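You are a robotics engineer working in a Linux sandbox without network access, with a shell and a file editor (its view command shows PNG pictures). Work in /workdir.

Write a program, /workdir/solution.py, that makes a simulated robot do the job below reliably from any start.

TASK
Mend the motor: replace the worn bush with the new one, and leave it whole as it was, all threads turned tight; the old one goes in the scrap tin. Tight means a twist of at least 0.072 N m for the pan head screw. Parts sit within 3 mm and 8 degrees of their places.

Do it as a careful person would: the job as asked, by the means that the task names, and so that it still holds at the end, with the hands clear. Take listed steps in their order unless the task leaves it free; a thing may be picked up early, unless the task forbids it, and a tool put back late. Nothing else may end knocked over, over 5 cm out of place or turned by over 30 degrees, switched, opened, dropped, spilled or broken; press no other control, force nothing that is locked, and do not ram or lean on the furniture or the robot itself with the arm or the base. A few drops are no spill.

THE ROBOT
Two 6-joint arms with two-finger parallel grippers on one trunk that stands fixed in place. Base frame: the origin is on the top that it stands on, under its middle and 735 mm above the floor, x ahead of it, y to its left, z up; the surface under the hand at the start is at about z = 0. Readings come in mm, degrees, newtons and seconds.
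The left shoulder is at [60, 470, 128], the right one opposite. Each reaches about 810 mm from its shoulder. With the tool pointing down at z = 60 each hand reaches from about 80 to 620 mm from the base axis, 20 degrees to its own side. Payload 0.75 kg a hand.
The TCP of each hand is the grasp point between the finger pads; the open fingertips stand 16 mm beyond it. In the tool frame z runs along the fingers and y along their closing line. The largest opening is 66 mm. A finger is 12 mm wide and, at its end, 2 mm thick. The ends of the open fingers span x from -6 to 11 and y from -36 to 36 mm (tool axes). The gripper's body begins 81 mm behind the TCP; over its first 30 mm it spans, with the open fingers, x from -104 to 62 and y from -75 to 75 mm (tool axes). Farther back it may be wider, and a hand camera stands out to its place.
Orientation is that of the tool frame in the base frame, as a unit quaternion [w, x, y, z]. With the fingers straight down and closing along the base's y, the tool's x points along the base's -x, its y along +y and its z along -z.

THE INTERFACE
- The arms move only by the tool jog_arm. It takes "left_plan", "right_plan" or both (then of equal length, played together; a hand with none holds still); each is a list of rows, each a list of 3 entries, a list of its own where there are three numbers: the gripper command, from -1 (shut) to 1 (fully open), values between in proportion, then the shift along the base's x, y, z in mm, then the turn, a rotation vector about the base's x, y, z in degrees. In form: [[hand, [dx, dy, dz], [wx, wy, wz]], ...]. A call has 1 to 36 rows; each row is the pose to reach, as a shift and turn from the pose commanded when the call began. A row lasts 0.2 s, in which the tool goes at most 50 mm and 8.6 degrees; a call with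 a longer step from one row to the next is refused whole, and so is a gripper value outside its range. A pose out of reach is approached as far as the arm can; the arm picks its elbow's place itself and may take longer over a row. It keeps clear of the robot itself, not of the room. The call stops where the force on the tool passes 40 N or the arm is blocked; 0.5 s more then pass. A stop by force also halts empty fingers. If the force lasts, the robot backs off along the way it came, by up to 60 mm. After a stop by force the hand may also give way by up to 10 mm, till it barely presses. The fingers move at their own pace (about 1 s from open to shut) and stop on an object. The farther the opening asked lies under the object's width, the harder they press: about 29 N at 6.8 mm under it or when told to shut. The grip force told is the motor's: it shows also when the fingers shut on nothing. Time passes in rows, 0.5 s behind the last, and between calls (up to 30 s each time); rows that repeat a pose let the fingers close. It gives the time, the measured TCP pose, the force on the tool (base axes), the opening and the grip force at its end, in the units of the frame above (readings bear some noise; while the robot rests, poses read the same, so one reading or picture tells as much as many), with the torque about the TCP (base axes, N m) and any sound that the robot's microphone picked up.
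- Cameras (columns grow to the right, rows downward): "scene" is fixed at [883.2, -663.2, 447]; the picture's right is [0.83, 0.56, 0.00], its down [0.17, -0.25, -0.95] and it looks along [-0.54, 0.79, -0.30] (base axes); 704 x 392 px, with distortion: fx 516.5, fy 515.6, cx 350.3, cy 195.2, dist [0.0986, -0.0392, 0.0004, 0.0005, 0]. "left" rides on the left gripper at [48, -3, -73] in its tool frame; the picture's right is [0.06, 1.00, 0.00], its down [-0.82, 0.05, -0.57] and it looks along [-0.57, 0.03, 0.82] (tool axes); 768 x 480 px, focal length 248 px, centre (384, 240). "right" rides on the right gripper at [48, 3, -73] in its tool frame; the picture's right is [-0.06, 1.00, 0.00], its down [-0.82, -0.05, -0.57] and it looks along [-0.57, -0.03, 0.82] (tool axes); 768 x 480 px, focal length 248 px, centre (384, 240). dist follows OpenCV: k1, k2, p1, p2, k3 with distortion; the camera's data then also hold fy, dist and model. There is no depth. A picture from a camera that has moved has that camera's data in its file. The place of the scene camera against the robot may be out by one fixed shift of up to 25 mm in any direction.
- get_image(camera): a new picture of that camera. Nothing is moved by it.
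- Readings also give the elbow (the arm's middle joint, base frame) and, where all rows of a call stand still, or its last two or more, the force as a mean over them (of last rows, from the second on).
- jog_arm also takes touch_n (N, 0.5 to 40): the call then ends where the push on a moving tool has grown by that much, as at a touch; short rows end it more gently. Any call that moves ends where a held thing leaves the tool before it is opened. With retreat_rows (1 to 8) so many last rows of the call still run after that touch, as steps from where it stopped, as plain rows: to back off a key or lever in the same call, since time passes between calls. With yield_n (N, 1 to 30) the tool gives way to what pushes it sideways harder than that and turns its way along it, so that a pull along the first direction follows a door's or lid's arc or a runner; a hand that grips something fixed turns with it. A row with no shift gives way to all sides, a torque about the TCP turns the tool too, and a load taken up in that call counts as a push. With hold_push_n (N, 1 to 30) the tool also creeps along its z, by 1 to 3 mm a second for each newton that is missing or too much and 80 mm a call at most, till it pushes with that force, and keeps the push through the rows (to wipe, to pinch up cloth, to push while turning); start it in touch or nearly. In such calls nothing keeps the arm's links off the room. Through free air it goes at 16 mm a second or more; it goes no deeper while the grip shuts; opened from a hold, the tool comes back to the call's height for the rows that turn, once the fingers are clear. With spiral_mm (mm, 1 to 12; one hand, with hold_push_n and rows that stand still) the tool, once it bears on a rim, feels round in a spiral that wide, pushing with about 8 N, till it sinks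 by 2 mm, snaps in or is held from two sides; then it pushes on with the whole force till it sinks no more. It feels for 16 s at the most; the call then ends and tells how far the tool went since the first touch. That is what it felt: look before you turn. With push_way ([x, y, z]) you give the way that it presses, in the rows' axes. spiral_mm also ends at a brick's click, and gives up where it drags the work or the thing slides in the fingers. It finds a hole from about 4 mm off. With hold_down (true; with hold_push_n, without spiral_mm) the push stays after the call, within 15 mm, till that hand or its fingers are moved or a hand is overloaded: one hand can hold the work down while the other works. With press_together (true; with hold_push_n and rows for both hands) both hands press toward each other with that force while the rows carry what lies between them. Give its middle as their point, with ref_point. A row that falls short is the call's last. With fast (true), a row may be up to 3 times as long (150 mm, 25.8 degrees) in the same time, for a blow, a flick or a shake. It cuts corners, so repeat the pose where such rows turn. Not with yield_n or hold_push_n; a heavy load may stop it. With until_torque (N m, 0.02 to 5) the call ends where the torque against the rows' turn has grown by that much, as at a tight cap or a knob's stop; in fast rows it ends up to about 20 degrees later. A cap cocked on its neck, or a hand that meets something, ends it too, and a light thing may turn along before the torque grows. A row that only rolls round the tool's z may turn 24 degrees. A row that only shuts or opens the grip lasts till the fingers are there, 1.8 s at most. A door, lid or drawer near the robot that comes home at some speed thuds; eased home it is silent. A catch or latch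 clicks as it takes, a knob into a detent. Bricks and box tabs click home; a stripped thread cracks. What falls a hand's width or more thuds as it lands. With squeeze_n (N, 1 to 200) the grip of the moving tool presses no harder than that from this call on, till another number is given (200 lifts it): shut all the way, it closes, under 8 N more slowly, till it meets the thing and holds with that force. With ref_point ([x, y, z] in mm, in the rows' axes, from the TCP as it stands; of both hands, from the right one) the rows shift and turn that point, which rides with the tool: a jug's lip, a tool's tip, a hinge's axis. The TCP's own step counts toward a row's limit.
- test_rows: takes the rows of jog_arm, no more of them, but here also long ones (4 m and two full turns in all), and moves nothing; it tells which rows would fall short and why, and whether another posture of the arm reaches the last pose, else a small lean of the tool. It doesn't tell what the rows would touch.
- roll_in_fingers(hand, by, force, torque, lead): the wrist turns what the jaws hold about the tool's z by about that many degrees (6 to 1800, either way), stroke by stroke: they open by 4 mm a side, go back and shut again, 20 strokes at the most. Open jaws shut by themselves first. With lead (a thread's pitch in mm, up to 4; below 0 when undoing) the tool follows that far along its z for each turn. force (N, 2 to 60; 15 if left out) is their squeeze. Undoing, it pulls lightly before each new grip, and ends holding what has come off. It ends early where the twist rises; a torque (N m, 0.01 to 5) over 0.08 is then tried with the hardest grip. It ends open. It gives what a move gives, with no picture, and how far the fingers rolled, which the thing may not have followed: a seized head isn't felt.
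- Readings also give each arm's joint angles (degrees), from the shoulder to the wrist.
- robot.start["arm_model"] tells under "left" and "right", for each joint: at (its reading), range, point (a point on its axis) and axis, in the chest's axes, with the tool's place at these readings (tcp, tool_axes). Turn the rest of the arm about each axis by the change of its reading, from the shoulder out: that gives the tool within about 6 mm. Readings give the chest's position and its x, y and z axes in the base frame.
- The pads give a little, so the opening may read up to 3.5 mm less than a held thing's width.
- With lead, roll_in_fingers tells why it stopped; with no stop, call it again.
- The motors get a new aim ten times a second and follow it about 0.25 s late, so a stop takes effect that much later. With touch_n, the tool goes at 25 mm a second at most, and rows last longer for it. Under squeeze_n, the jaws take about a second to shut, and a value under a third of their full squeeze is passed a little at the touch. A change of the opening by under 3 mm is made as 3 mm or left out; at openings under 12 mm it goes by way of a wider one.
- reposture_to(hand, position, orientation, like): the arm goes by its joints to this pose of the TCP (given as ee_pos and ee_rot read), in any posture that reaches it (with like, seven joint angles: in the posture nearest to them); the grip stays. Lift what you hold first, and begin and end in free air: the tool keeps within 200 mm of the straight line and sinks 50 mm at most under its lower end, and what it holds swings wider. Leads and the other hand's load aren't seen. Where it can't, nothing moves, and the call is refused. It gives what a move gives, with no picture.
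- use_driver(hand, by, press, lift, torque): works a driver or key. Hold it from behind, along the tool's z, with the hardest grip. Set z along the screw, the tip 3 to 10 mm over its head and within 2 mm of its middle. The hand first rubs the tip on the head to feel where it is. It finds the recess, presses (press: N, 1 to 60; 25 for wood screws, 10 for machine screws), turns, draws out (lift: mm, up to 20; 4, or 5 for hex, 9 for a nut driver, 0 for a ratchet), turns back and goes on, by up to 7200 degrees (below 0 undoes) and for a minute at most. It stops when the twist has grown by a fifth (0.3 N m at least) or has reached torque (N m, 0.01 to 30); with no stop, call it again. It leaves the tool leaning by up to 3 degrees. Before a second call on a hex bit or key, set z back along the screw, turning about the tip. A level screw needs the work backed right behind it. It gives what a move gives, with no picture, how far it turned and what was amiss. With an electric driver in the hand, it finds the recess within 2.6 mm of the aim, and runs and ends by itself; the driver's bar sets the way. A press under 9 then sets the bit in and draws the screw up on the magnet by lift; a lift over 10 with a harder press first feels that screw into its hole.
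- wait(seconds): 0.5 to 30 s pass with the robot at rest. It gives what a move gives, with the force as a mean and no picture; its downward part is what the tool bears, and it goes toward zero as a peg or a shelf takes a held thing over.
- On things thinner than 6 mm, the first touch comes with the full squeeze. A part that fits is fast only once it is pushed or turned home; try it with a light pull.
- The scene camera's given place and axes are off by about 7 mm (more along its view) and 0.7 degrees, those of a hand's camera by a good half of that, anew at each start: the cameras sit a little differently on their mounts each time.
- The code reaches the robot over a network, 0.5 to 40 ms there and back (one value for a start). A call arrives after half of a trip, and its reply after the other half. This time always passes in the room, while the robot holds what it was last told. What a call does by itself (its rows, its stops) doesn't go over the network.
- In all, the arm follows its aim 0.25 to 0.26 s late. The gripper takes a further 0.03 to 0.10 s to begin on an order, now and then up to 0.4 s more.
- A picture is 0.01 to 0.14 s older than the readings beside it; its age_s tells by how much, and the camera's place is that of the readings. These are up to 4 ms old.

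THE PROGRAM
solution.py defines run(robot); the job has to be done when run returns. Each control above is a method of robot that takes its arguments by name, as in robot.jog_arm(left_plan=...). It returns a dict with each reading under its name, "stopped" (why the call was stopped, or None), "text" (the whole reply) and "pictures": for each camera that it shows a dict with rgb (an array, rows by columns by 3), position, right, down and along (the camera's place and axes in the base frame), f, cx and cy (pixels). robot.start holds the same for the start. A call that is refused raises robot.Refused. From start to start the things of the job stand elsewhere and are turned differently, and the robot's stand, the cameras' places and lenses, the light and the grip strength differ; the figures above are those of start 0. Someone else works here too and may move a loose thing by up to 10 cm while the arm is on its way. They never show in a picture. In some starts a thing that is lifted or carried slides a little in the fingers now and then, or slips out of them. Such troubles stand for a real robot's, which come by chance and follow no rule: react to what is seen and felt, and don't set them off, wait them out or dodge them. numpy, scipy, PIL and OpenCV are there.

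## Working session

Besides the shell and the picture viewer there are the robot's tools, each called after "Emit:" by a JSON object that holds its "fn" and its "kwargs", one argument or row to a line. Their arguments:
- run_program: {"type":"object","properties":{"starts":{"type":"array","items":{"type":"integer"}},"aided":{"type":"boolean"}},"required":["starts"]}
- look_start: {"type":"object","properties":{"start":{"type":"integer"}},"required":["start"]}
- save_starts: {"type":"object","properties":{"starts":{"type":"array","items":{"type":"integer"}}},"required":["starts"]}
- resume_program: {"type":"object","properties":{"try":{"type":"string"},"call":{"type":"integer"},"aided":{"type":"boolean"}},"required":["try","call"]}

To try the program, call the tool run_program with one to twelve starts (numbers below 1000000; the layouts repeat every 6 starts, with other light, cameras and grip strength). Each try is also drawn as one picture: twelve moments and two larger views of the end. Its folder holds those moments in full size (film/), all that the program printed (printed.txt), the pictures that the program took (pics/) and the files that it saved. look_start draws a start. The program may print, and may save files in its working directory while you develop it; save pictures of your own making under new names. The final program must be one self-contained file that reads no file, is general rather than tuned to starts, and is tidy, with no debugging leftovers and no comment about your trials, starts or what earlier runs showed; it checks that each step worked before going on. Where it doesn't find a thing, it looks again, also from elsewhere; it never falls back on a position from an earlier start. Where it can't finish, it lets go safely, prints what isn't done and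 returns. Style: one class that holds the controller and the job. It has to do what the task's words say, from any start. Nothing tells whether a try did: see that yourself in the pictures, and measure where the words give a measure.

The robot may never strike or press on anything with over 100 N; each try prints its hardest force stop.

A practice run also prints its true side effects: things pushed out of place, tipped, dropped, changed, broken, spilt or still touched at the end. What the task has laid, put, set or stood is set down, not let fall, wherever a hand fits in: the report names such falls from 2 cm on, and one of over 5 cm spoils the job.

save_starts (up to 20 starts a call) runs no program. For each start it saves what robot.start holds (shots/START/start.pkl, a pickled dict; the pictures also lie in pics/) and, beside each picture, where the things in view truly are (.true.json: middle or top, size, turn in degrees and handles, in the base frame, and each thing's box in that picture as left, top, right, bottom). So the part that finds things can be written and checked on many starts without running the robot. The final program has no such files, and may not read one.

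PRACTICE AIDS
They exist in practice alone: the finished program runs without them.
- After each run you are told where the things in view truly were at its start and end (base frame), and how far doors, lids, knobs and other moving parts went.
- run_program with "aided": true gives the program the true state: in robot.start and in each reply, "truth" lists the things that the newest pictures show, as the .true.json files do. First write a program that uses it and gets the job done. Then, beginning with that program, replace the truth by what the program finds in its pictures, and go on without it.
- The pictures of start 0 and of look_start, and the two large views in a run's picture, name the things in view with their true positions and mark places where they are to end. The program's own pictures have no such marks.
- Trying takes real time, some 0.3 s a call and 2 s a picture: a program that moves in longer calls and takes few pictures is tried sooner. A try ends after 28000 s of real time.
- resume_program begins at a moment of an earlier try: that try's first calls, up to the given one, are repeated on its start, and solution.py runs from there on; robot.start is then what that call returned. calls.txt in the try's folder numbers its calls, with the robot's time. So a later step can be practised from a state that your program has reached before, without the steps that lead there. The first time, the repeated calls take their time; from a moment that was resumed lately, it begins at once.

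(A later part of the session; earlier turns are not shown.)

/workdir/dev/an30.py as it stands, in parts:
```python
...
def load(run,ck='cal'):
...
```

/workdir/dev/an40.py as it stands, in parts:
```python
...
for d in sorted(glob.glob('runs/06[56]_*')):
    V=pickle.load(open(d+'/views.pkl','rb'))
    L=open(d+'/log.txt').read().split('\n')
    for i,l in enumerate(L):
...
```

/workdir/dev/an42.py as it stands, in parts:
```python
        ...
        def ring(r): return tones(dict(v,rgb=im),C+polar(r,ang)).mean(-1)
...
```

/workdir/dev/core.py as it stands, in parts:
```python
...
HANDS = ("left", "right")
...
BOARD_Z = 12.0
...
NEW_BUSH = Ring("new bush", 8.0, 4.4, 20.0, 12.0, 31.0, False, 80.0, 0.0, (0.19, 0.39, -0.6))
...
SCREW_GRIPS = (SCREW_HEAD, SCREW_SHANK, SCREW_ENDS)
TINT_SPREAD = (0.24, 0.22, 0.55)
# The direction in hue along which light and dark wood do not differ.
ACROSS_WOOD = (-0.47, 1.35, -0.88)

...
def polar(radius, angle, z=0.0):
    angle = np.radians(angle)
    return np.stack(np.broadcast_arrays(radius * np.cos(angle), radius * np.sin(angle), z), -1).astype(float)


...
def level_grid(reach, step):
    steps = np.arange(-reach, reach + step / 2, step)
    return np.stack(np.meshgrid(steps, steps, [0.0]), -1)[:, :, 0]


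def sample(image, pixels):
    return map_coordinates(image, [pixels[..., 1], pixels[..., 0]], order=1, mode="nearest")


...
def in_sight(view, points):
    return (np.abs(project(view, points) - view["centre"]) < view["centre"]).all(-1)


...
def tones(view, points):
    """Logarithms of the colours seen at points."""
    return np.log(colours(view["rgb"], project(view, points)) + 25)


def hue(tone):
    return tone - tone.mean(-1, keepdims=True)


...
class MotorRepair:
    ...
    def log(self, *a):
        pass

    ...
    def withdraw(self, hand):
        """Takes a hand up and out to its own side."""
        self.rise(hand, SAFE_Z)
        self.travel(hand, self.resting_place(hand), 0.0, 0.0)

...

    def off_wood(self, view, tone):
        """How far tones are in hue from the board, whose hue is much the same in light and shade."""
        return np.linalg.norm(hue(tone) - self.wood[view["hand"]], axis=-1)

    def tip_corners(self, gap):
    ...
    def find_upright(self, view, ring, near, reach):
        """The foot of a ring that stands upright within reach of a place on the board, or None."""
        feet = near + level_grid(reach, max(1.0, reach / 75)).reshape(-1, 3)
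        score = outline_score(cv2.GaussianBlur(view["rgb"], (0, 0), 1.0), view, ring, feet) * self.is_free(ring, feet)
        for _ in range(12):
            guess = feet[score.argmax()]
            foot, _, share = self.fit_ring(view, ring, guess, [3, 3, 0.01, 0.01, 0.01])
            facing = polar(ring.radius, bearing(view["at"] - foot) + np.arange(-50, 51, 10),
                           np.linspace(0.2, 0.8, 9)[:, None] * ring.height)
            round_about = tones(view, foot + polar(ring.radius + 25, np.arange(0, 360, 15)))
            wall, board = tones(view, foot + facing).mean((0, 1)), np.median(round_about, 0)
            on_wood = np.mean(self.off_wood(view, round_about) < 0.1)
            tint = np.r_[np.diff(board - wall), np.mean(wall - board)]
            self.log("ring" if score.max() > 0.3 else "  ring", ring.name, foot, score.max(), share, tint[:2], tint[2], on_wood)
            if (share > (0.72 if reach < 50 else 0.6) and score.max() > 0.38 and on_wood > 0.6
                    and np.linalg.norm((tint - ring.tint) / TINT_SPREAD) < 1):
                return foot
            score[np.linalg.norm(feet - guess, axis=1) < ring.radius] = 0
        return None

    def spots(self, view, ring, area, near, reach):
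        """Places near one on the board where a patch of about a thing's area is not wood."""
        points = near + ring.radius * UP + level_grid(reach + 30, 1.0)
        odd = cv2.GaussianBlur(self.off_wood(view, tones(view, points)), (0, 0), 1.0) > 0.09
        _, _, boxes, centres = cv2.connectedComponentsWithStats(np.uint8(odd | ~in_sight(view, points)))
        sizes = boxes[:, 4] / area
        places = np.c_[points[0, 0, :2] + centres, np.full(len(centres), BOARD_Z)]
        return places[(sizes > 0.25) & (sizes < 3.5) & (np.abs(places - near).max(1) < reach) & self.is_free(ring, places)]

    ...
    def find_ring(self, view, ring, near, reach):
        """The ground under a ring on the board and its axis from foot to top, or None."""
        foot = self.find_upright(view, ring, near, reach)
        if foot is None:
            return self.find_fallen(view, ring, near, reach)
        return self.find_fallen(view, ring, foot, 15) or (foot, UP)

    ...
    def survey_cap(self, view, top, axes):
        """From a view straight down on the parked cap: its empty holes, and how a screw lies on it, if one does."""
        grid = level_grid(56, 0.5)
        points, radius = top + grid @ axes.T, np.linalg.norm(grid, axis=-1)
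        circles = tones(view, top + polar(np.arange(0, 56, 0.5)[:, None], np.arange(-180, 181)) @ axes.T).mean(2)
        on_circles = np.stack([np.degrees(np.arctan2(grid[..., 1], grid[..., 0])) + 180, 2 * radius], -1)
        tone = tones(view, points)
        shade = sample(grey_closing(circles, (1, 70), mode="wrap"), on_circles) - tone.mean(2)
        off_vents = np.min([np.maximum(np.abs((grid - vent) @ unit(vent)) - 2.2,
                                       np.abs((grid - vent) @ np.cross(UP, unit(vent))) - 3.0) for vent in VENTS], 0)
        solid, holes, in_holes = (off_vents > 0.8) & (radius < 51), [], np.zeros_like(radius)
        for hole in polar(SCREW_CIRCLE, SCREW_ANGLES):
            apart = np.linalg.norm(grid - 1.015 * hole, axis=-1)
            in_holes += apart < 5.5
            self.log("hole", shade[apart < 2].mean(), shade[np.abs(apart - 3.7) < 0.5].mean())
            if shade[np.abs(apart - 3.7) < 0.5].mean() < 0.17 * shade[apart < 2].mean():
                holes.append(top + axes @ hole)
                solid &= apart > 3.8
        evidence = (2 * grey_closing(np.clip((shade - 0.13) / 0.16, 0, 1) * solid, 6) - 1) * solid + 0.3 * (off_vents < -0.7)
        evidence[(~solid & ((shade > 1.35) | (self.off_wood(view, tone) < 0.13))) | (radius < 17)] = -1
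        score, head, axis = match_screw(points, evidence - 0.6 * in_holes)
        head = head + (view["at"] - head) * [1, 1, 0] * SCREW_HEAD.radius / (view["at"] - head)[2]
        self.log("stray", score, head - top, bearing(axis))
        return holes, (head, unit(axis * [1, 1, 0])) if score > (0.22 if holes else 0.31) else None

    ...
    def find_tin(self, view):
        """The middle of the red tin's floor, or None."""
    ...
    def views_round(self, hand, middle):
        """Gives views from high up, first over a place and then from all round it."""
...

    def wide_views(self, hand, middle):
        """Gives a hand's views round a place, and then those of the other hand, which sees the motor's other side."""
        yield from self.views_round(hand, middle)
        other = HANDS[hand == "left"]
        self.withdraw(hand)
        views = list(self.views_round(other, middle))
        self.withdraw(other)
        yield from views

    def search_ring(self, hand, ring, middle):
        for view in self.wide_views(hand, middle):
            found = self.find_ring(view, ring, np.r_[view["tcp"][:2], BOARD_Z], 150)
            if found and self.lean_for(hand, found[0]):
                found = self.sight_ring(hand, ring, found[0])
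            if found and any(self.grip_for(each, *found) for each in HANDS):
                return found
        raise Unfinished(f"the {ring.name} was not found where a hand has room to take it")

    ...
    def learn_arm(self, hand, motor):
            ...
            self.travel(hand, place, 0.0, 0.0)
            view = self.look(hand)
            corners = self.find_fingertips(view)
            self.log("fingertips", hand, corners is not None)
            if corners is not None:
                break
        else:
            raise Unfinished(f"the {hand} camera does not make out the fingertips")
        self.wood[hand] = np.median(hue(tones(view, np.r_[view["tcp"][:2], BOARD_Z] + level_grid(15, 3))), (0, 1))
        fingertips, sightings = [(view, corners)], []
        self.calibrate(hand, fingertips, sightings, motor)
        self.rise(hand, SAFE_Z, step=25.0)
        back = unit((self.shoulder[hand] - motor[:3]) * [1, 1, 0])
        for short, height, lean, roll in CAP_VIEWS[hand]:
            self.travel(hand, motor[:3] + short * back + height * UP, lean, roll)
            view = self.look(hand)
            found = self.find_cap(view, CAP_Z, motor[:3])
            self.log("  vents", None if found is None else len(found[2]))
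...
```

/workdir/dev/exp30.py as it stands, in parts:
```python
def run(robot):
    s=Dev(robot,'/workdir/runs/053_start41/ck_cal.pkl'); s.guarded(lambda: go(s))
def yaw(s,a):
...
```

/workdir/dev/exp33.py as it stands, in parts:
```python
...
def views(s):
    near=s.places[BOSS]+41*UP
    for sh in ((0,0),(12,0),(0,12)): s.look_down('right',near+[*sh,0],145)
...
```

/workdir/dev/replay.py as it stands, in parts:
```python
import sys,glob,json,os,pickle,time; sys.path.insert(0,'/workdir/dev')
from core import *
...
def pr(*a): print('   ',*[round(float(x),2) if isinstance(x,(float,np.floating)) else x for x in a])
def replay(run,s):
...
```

```bash
cd /workdir; sed -n 873,882p dev/core.py; sed -n 652,700p dev/core.py; sed -n 1622,1650p dev/core.py
```

```text
    def red_patches(self, view):
        """The convex outlines of the red patches in view, on the level of the tin's rim."""
        grid = np.r_[view["tcp"][:2], TIN_RIM_Z] + level_grid(220, 2.0)
        red, green, blue = np.moveaxis(tones(view, grid), -1, 0)
        mask = in_sight(view, grid) & (red - green > np.maximum(0.2, 2.5 * (green - blue)))
        mask = cv2.morphologyEx(mask.astype(np.uint8), cv2.MORPH_OPEN, np.ones((3, 3)))
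        return [np.float32(grid[0, 0, :2] + 2 * cv2.convexHull(outline)[:, 0])
                for outline in cv2.findContours(mask, cv2.RETR_EXTERNAL, cv2.CHAIN_APPROX_SIMPLE)[0]]

    def find_tin(self, view):
            return np.concatenate(parts)

        fit = least_squares(misfit, np.r_[self.errors[hand], np.zeros(4)], loss="soft_l1", f_scale=2.0, x_scale="jac")
        self.errors[hand] = fit.x[:12]
        self.log("calib" if len(sightings) > 5 else "  calib", hand, fit.x[:12], motor + fit.x[12:], np.abs(fit.fun[16:24]).max(), np.std(fit.fun[24:]) if sightings else "")
        return motor + fit.x[12:]

    def find_vents(self, view):
        grey = cv2.GaussianBlur(view["rgb"].min(2), (0, 0), 0.5)
        ground = cv2.morphologyEx(grey, cv2.MORPH_CLOSE, cv2.getStructuringElement(cv2.MORPH_ELLIPSE, (31, 31)))
        dark = (grey < 0.66 * ground) & (ground > 0.55 * np.percentile(grey, 99.5))
        _, _, boxes, centres = cv2.connectedComponentsWithStats(dark.astype(np.uint8), connectivity=4)
        area = boxes[:, 4]
        return centres[(area > 6) & (area < 700) & (area > 0.4 * boxes[:, 2] * boxes[:, 3])]

    def find_cap(self, view, z, near=None):
        """Finds the cap by its vents. Gives its top's middle, its axes, the vents matched and their pixels."""
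        pixels = self.find_vents(view)
        seen = on_level(view, pixels, z)[:, :2]
        keep = np.linalg.norm(seen - (view["at"] if near is None else near)[:2], axis=1) < (450 if near is None else 70)
        pixels, seen = pixels[keep], seen[keep]
        if len(seen) < 12:
            return None
        crowd = (np.linalg.norm(seen[:, None] - seen, axis=2) < 30).sum(1)
        middle = seen[crowd.argmax()]
        best = (0, None, None)
        for scale in (0.94, 1.0, 1.06):
            for yaw in np.arange(-45, 45, 2.0):
                votes = (seen[:, None] - scale * (VENTS @ about_z(yaw).T)[:, :2] - middle).reshape(-1, 2)
                tally = np.histogram2d(*votes.T, bins=140, range=[[-70, 70]] * 2)[0]
                tally = cv2.GaussianBlur(tally, (0, 0), 1.1)
                if tally.max() > best[0]:
                    best = (tally.max(), middle + np.array(np.unravel_index(tally.argmax(), tally.shape)) - 69.5, yaw, scale)
        _, centre, yaw, scale = best
        centre = view["at"] + (np.r_[centre, z] - view["at"]) / scale
        values = np.r_[centre, 0, 0, 0]

        def vents(values):
            return project(view, values[:3] + VENTS @ (turn(values[3:]) @ about_z(yaw)).T)

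        for gate in (5, 3.5, 2, 1.5):
            apart = np.linalg.norm(vents(values)[:, None] - pixels, axis=2)
            found = apart.min(1) < gate
            if found.sum() < 12:
                return None
            matched = pixels[apart.argmin(1)[found]]
            values = least_squares(lambda v: np.r_[(vents(v)[found] - matched).ravel(), v[3:5] * 0.05], values,
                                   loss="soft_l1", f_scale=0.4).x
        return values[:3], turn(values[3:]) @ about_z(yaw), VENTS[found], matched
            rest[1] = joints[1] + (self.band(hand, joints) + self.band_shift[hand]).mean(0)[1]
            self.send(hand, [np.r_[rest[0], self.height_tap(hand, -eagerness), rest[2:]], rest.copy()])
            sunk = middle[2] - self.pose(hand, tips)[0][2]
            eagerness += 0.5 * (int(sunk < 0.5) - int(sunk > 1.8))

    def head_heights(self, hand, cap, empty):
        """How high each screw stands over the held cap: seen from the side, by what it hides of an empty view.
        Also gives the places of their holes."""
        view = self.look(empty["hand"])
        now, room = (cv2.GaussianBlur(np.log(each["rgb"] + 25), (0, 0), 0.7) for each in (view, empty))
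        now -= np.median((now - room)[np.abs(room.mean(2) - 4.9) < 0.5], axis=0)
        darkest, brightest = cv2.erode(room, None), cv2.dilate(room, None)
        top, axes = self.pose(hand, cap.top)
        holes = top + polar(SCREW_CIRCLE, SCREW_ANGLES) @ (axes @ cap.axes).T
        across, levels = unit(np.cross(UP, top - view["at"])), np.arange(0, 11, 0.25)

        def hidden(middle, half_width):
            cut = middle + np.arange(-half_width, half_width + 0.1, 0.25)[:, None] * across + levels[:, None, None] * UP
            seen, behind = colours(now, project(view, cut)), project(empty, cut - view["at"] + empty["at"])
            change = np.maximum(seen - colours(brightest, behind), colours(darkest, behind) - seen).max(2)
            return (change > 0.12).astype(np.float32)

        boss = np.where(np.abs(np.arange(-19, 19.1, 0.25)) < 16.5, 1.0, -1.0)
        aside = np.correlate(hidden(top, 25)[levels > 7].mean(0) - 0.5, boss).argmax() / 4 - 6
        heights = [np.max(levels * (cv2.blur(hidden(hole + aside * across, 3.5), (9, 3)).max(1) > 0.6)) for hole in holes]
        self.log("heights", np.array(heights), holes[:, 2] - CAP_Z, aside)
        return np.array(heights), holes

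    def enter_screws(self, hand, cap, empty):
```

```bash
cd /workdir; cp dev/core.py dev/core_v14a.py; python3 - <<'EOF'
s=open('dev/core.py').read()
s=s.replace('''    def off_wood(self, view, tone):
        """How far tones are in hue from the board, whose hue is much the same in light and shade."""
        return np.linalg.norm(hue(tone) - self.wood[view["hand"]], axis=-1)
''','''    def learn_wood(self, view):
        """Notes the board's hue from the wood nearest to the fingertips whose red is not overexposed."""
        grid = level_grid(120, 3).reshape(-1, 3)
        points = np.r_[view["tcp"][:2], BOARD_Z] + grid[np.argsort(np.linalg.norm(grid, axis=1))]
        tone = tones(view, points[in_sight(view, points)])
        yellow = tone[:, 1] - tone[:, 2]
        unfit = (tone[:, 0] > OVEREXPOSED) | (np.abs(yellow - np.median(yellow[:120])) > 0.06)
        self.wood[view["hand"]] = np.median(hue(tone[np.argsort(unfit, kind="stable")[:120]]), 0)

    def board_tones(self, view, points):
        """Tones at points on the board. An overexposed red is taken to be as strong as in wood of that brightness."""
        tone, wood = tones(view, points), self.wood[view["hand"]]
        red = np.maximum(tone[..., 0], wood[0] + (tone - wood)[..., 1:].mean(-1))
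        tone[..., 0] = np.where(tone[..., 0] > OVEREXPOSED, red, tone[..., 0])
        return tone

    def off_wood(self, view, points):
        """How far points are in hue from the board, whose hue is much the same in light and shade."""
        return np.linalg.norm(hue(self.board_tones(view, points)) - self.wood[view["hand"]], axis=-1)
''')
s=s.replace('''            round_about = tones(view, foot + polar(ring.radius + 25, np.arange(0, 360, 15)))
            wall, board = tones(view, foot + facing).mean((0, 1)), np.median(round_about, 0)
''','''            round_about = foot + polar(ring.radius + 25, np.arange(0, 360, 15))
            wall, board = tones(view, foot + facing).mean((0, 1)), np.median(self.board_tones(view, round_about), 0)
''')
s=s.replace("self.off_wood(view, tones(view, points))","self.off_wood(view, points)")
s=s.replace('''        tone = tones(view, points)
        shade = sample(grey_closing(circles, (1, 70), mode="wrap"), on_circles) - tone.mean(2)
''','''        shade = sample(grey_closing(circles, (1, 70), mode="wrap"), on_circles) - tones(view, points).mean(2)
''')
s=s.replace("(self.off_wood(view, tone) < 0.13)","(self.off_wood(view, points) < 0.13)")
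s=s.replace('''        self.wood[hand] = np.median(hue(tones(view, np.r_[view["tcp"][:2], BOARD_Z] + level_grid(15, 3))), (0, 1))
''','''        self.learn_wood(view)
''')
s=s.replace('''TINT_SPREAD = (0.24, 0.22, 0.55)
''','''TINT_SPREAD = (0.24, 0.22, 0.55)
OVEREXPOSED = np.log(243 + 25)
''')
open('dev/core.py','w').write(s)
EOF
grep -n "off_wood\|board_tones\|learn_wood" dev/core.py
cat > /tmp/t10.py <<'EOF'
import sys,re; sys.path.insert(0,'/workdir/dev')
from replay import *
m,_=replay('069',212); m.log=lambda *a:None
out=[]
for d in sorted(glob.glob('runs/06[4-7]_*')+glob.glob('runs/07[1-2]_*')):
    if not os.path.exists(d+'/ck_cal.pkl') or not os.path.exists(d+'/views.pkl'): continue
    V=pickle.load(open(d+'/views.pkl','rb')); ck=pickle.load(open(d+'/ck_cal.pkl','rb'))
    if 'wood' not in ck: continue
    ids={}; vid=None
    for l in open(d+'/log.txt'):
        a=re.search(r'\] view (\d+)',l)
        if a: vid=int(a.group(1))
        a=re.search(r'\] fingertips (\w+) True',l)
        if a: ids[a.group(1)]=vid
    for h,n in ids.items():
        v=dict(V[n]); v['rgb']=v['rgb'].astype(np.float32); m.learn_wood(v)
        out.append((round(float(np.linalg.norm(m.wood[h]-ck['wood'][h])),3),d,h,m.wood[h]-ck['wood'][h]))
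out.sort(key=lambda e:-e[0]); print(len(out)); print(*out[:8],sep='\n')
d='runs/072_start174'; V=pickle.load(open(d+'/views.pkl','rb')); ck=pickle.load(open(d+'/ck_cal.pkl','rb')); m.motor=ck['motor']; m.places={}
for h in HANDS:
    v=dict([v for v in V if v['hand']==h][h=='right']); v['rgb']=v['rgb'].astype(np.float32); m.learn_wood(v)
print(m.wood); m.log=lambda *a: None if a[0]=='  ring' else pr(*a)
for n in (18,19,21,22,24,25,27,29,33,34,35):
    v=dict(V[n]); v['rgb']=v['rgb'].astype(np.float32)
    print(n,m.find_ring(v,NEW_BUSH,np.r_[v['tcp'][:2],12],150 if v['tcp'][2]>150 else 25))
for n in (18,21,29):
    v=dict(V[n]); v['rgb']=v['rgb'].astype(np.float32); print('tin',m.find_tin(v))
EOF
python3 /tmp/t10.py
```

```text
599:    def learn_wood(self, view):
608:    def board_tones(self, view, points):
615:    def off_wood(self, view, points):
617:        return np.linalg.norm(hue(self.board_tones(view, points)) - self.wood[view["hand"]], axis=-1)
795:            wall, board = tones(view, foot + facing).mean((0, 1)), np.median(self.board_tones(view, round_about), 0)
796:            on_wood = np.mean(self.off_wood(view, round_about) < 0.1)
808:        odd = cv2.GaussianBlur(self.off_wood(view, points), (0, 0), 1.0) > 0.09
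853:            evidence = np.clip((self.off_wood(view, points) - 0.1) / 0.05, -1, 1)
877:        evidence[(~solid & ((shade > 1.35) | (self.off_wood(view, points) < 0.13))) | (radius < 17)] = -1
1767:        self.learn_wood(view)
88
(0.134, 'runs/072_start174', 'left', array([ 0.11, -0.04, -0.07], dtype=float32))
(0.053, 'runs/064_start125', 'left', array([ 0.04, -0.01, -0.04], dtype=float32))
(0.002, 'runs/064_start120', 'left', array([-0., -0.,  0.], dtype=float32))
(0.002, 'runs/064_start127', 'right', array([ 0.,  0., -0.], dtype=float32))
(0.002, 'runs/066_start149', 'left', array([-0., -0.,  0.], dtype=float32))
(0.002, 'runs/066_start152', 'left', array([-0., -0.,  0.], dtype=float32))
(0.002, 'runs/067_start158', 'left', array([-0., -0.,  0.], dtype=float32))
(0.002, 'runs/067_start165', 'right', array([ 0.,  0., -0.], dtype=float32))
{'right': array([ 0.17,  0.03, -0.2 ], dtype=float32), 'left': array([ 0.51, -0.03, -0.48], dtype=float32)}
    ring new bush [481.38  99.89  12.  ] 0.52 0.87 [0.15 0.36] -0.67 1.0
    fallen new bush 0.62 [481.69 100.31  12.  ] [0. 0. 1.]
18 (array([481.38,  99.89,  12.  ]), array([0., 0., 1.]))
    ring new bush [480.92 100.07  12.  ] 0.59 0.98 [0.16 0.4 ] -0.63 1.0
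    fallen new bush 0.65 [480.51  99.71  12.  ] [0. 0. 1.]
19 (array([480.92, 100.07,  12.  ]), array([0., 0., 1.]))
    ring new bush [495.68  27.39  12.  ] 0.55 0.95 [0.14 0.42] -0.7 0.96
    fallen new bush 0.63 [495.93  27.25  12.  ] [0. 0. 1.]
21 (array([495.68,  27.39,  12.  ]), array([0., 0., 1.]))
    ring new bush [495.42  27.24  12.  ] 0.65 0.96 [0.15 0.41] -0.65 1.0
    fallen new bush 0.69 [495.93  26.82  12.  ] [0. 0. 1.]
22 (array([495.42,  27.24,  12.  ]), array([0., 0., 1.]))
    ring new bush [336.81  44.06  12.  ] 0.68 0.96 [0.16 0.36] -0.52 1.0
    fallen new bush 0.72 [336.64  44.6   12.  ] [0. 0. 1.]
24 (array([336.81,  44.06,  12.  ]), array([0., 0., 1.]))
    ring new bush [337.14  43.3   12.  ] 0.63 0.91 [0.09 0.25] -0.54 1.0
    fallen new bush 0.69 [336.96  43.42  12.  ] [0. 0. 1.]
25 (array([337.14,  43.3 ,  12.  ]), array([0., 0., 1.]))
    ring new bush [337.63  43.53  12.  ] 0.66 0.87 [0.11 0.21] -0.42 1.0
    fallen new bush 0.72 [338.14  43.81  12.  ] [0. 0. 1.]
27 (array([337.63,  43.53,  12.  ]), array([0., 0., 1.]))
    ring new bush [337.82  44.02  12.  ] 0.48 0.84 [0.17 0.39] -0.63 0.88
    fallen new bush 0.0
29 (array([337.82,  44.02,  12.  ]), array([0., 0., 1.]))
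    ring new bush [337.02  43.15  12.  ] 0.44 0.78 [0.16 0.31] -0.5 0.92
    fallen new bush 0.55 [337.11  43.26  12.  ] [0. 0. 1.]
33 (array([337.02,  43.15,  12.  ]), array([0., 0., 1.]))
    fallen new bush 0.0
34 None
    fallen new bush 0.0
35 None
tin None
tin None
    tin [389.79 249.85] [ 90. 108.] 8510.0
tin [389.79 249.85  16.  ]
```

```bash
cd /workdir; python3 - <<'EOF'
s=open('dev/core.py').read()
old=s[s.index("    def wide_views(self, hand, middle):"):s.index("    def search_ring(self, hand, ring, middle):")]
new='''    def wide_views(self, hand, middle):
        """Gives a hand's views round a place, and then those of the other hand, which sees the motor's other side.
        Goes round twice, since the thing sought may be moved meanwhile."""
        other = HANDS[hand == "left"]
        for _ in range(2):
            yield from self.views_round(hand, middle)
            self.withdraw(hand)
            views = list(self.views_round(other, middle))
            self.withdraw(other)
            yield from views

'''
s=s.replace(old,new)
open('dev/core.py','w').write(s)
EOF
sed -i 's/m.wood\[h\]=np.median(hue(tones(v,np.r_\[v\[.tcp.\]\[:2\],BOARD_Z\]+level_grid(15,3))),(0,1))/m.learn_wood(v)/' dev/replay.py
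python3 /tmp/t3.py | cut -c1-150 | grep -v "^067_start1[56][0-8] 1[23]"; python3 dev/replay.py | grep -v "^    "; python3 dev/build.py && python3 -m py_compile solution.py && cp solution.py dev/final_v14.py && cp dev/core.py dev/core_v14.py; diff dev/final_v13.py solution.py
```

```text
  067_start159 bush retainer [-0.87 -0.5   0.  ] -> [-0.87 -0.5   0.  ] []
  067_start159 bush retainer [-1.    0.07  0.  ] -> [-1.    0.07  0.  ] []
  067_start159 bush retainer [-0. -0. -1.] -> [-0. -0. -1.] []
  067_start159 bush retainer [-0. -0. -1.] -> [-0. -0. -1.] []
  067_start159 bush retainer [-0. -0. -1.] -> [-0. -0. -1.] []
  067_start159 bush retainer [ 0.99 -0.12 -0.  ] -> [ 0.99 -0.12 -0.  ] []
  067_start159 bush retainer [-1.    0.09  0.  ] -> [-1.    0.09  0.  ] []
067_start159 22 {'oil slinger': [-0.48, -0.47], 'bush retainer': [], 'felt ring': [0.22, 0.22], 'worn bush': [], 'new bush': []}
  067_start164 bush retainer [ 0.15 -0.99  0.  ] -> [ 0.15 -0.99  0.  ] []
  067_start164 bush retainer [-0.88 -0.48  0.  ] -> [-0.88 -0.48  0.  ] []
  067_start164 bush retainer [-0.99  0.11  0.  ] -> [-0.99  0.11  0.  ] []
067_start164 17 {'oil slinger': [-0.48, -0.48], 'bush retainer': [], 'felt ring': [0.21, 0.2], 'worn bush': [], 'new bush': []}
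  061_start105 bush retainer [ 0.96  0.29 -0.  ] -> [ 0.96  0.29 -0.  ] []
  061_start105 bush retainer [-0.99  0.14  0.  ] -> [-0.99  0.13  0.  ] []
  061_start105 bush retainer [-0. -0. -1.] -> [-0. -0. -1.] []
  061_start105 bush retainer [ 1.   -0.09 -0.  ] -> [ 1.   -0.09 -0.  ] []
  061_start105 bush retainer [-1.    0.07  0.  ] -> [-1.    0.07  0.  ] []
061_start105 5 {}
  062_start105 felt ring [-1.    0.06  0.  ] -> [-1.    0.06  0.  ] [0.19]
  062_start105 felt ring [-0.99  0.11  0.  ] -> [-0.99  0.11  0.  ] [0.19]
062_start105 2 {}
  063_start105 worn bush [0.5  0.87 0.  ] -> [-1.    0.09  0.  ] []
  063_start105 new bush [-0.99  0.16  0.  ] -> [-0.99  0.16  0.  ] []
063_start105 3 {'new bush': []}
[436.32 -47.76 115.    -0.01]
866 (array([ 375.01, -134.29,   12.  ]), array([0., 0., 1.]))
870 (array([ 374.8 , -133.72,   12.  ]), array([0., 0., 1.]))
874 (array([ 374.72, -134.95,   12.  ]), array([0., 0., 1.]))
878 (array([ 375.13, -134.76,   12.  ]), array([0., 0., 1.]))
882 (array([ 375.04, -133.97,   12.  ]), array([0., 0., 1.]))
886 None
None
18.0 None
[432.83 -54.58 115.    -0.96]
699 (array([391.39,  17.83,  12.  ]), array([0., 0., 1.]))
703 (array([391.07,  17.49,  12.  ]), array([0., 0., 1.]))
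707 (array([391.79,  15.24,  12.  ]), array([0., 0., 1.]))
None 18.0
1800 lines, longest 129
42a43
> CRADLE = (33.0, 72.0)
75c76
< SLINGER = Ring("oil slinger", 10.0, 4.5, 8.0, 3.4, 35.0, True, 110.0, 0.0, (0.6, -0.1, -0.88))
---
> SLINGER = Ring("oil slinger", 10.0, 4.5, 8.0, 3.4, 35.0, True, 110.0, 0.0, (0.54, -0.08, -0.75))
85a87,89
> OVEREXPOSED = np.log(243 + 25)
> # The direction in hue along which light and dark wood do not differ.
> ACROSS_WOOD = (-0.47, 1.35, -0.88)
584,586c588,606
<     def off_wood(self, view, tone):
<         """How far tones are in hue from the board, whose hue is much the same in light and shade."""
<         return np.linalg.norm(hue(tone) - self.wood[view["hand"]], axis=-1)
---
>     def learn_wood(self, view):
>         """Notes the board's hue from the wood nearest to the fingertips whose red is not overexposed."""
>         grid = level_grid(120, 3).reshape(-1, 3)
>         points = np.r_[view["tcp"][:2], BOARD_Z] + grid[np.argsort(np.linalg.norm(grid, axis=1))]
>         tone = tones(view, points[in_sight(view, points)])
>         yellow = tone[:, 1] - tone[:, 2]
>         unfit = (tone[:, 0] > OVEREXPOSED) | (np.abs(yellow - np.median(yellow[:120])) > 0.06)
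>         self.wood[view["hand"]] = np.median(hue(tone[np.argsort(unfit, kind="stable")[:120]]), 0)
> 
>     def board_tones(self, view, points):
>         """Tones at points on the board. An overexposed red is taken to be as strong as in wood of that brightness."""
>         tone, wood = tones(view, points), self.wood[view["hand"]]
>         red = np.maximum(tone[..., 0], wood[0] + (tone - wood)[..., 1:].mean(-1))
>         tone[..., 0] = np.where(tone[..., 0] > OVEREXPOSED, red, tone[..., 0])
>         return tone
> 
>     def off_wood(self, view, points):
>         """How far points are in hue from the board, whose hue is much the same in light and shade."""
>         return np.linalg.norm(hue(self.board_tones(view, points)) - self.wood[view["hand"]], axis=-1)
740,741c760,763
<         """Which of these places are not known to be taken by the motor or by other parts."""
<         free = np.linalg.norm((places - self.motor[:3])[..., :2], axis=-1) > 85
---
>         """Which of these places are not known to be taken by the motor, its cross-shaped cradle or other parts."""
>         apart = np.sort(np.abs((places - self.motor[:3]) @ about_z(self.motor[3]))[..., :2])
>         free = np.linalg.norm(apart, axis=-1) > CAP_RADIUS + ring.radius
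>         free &= np.linalg.norm(np.clip(apart - CRADLE, 0, None), axis=-1) > ring.radius - 3
757,758c779,780
<             round_about = tones(view, foot + polar(ring.radius + 25, np.arange(0, 360, 15)))
<             wall, board = tones(view, foot + facing).mean((0, 1)), np.median(round_about, 0)
---
>             round_about = foot + polar(ring.radius + 25, np.arange(0, 360, 15))
>             wall, board = tones(view, foot + facing).mean((0, 1)), np.median(self.board_tones(view, round_about), 0)
770c792
<         odd = cv2.GaussianBlur(self.off_wood(view, tones(view, points)), (0, 0), 1.0) > 0.09
---
>         odd = cv2.GaussianBlur(self.off_wood(view, points), (0, 0), 1.0) > 0.09
775a798,803
>     def is_wooden(self, view, outline):
>         """Whether what lies within an outline has the hue of wood, light or dark."""
>         inside = outline.mean(0) + (outline - outline.mean(0)) * np.array([0.55, 0.75])[:, None, None]
>         tone = np.median(np.log(colours(view["rgb"], inside) + 25), (0, 1))
>         return abs((hue(tone) - self.wood[view["hand"]]) @ ACROSS_WOOD) < 0.1
> 
777c805,807
<         """Finds a ring on its side or on its head. Gives the ground under its middle and its axis, or None."""
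---
>         """Finds a ring on its side or on its head. Gives the ground under its middle and its axis, or None.
>         In a wide search, where colours are washed out, it also gives one that seems to stand upright.
>         The soft rings are about the size of the board's wooden blocks, and are told from them by their colour."""
781c811
<             grounds = spot + level_grid(10, 1.0).reshape(-1, 3)
---
>             grounds, fits = spot + level_grid(10, 1.0).reshape(-1, 3), []
786,787c816,822
<                     best = max(best, (score.max(), grounds[score.argmax()], sense * axis), key=lambda entry: entry[0])
<         return best[1:] if best[0] > (0.33 if reach < 50 else 0.22) and best[2][2] < 0.5 else None
---
>                     fits.append((score.max(), grounds[score.argmax()], axis if sense > 0 else -axis,
>                                  ring_outline(view, ring, feet[score.argmax()], axis)[0]))
>             *fit, outline = max(fits, key=lambda entry: entry[0])
>             if fit[0] > best[0] and not (ring.soft and self.is_wooden(view, outline)):
>                 best = fit
>         found = best[0] > 0.33 and best[2] is not UP if reach < 50 else best[0] > 0.22
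>         return tuple(best[1:]) if found else None
801c836
<             evidence = np.clip((self.off_wood(view, tones(view, points)) - 0.1) / 0.05, -1, 1)
---
>             evidence = np.clip((self.off_wood(view, points) - 0.1) / 0.05, -1, 1)
812,813c847
<         tone = tones(view, points)
<         shade = sample(grey_closing(circles, (1, 70), mode="wrap"), on_circles) - tone.mean(2)
---
>         shade = sample(grey_closing(circles, (1, 70), mode="wrap"), on_circles) - tones(view, points).mean(2)
824c858
<         evidence[(~solid & ((shade > 1.35) | (self.off_wood(view, tone) < 0.13))) | (radius < 17)] = -1
---
>         evidence[(~solid & ((shade > 1.35) | (self.off_wood(view, points) < 0.13))) | (radius < 17)] = -1
1087a1122,1132
>     def wide_views(self, hand, middle):
>         """Gives a hand's views round a place, and then those of the other hand, which sees the motor's other side.
>         Goes round twice, since the thing sought may be moved meanwhile."""
>         other = HANDS[hand == "left"]
>         for _ in range(2):
>             yield from self.views_round(hand, middle)
>             self.withdraw(hand)
>             views = list(self.views_round(other, middle))
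>             self.withdraw(other)
>             yield from views
> 
1089c1134
<         for view in self.views_round(hand, middle):
---
>         for view in self.wide_views(hand, middle):
1187a1233,1238
>     def carrying_axes(self, hand, held, place):
>         """The tool's axes that hold a ring upright at a place, or tilted as little as the reach demands."""
>         axes = self.upright(hand, held.axis, place)
>         lacking = self.least_lean(hand, place + axes @ (TIP - held.foot)) - np.degrees(np.arccos(-axes[2, 2]))
>         return self.attitude(hand, place, max(lacking, 0.0)) @ self.attitude(hand, place).T @ axes
> 
1192c1243
<         self.bring(hand, held.foot, [(each, self.upright(hand, held.axis, each)) for each in way])
---
>         self.bring(hand, held.foot, [(each, self.carrying_axes(hand, held, each)) for each in way])
1670c1721
<         self.wood[hand] = np.median(hue(tones(view, np.r_[view["tcp"][:2], BOARD_Z] + level_grid(15, 3))), (0, 1))
---
>         self.learn_wood(view)
```

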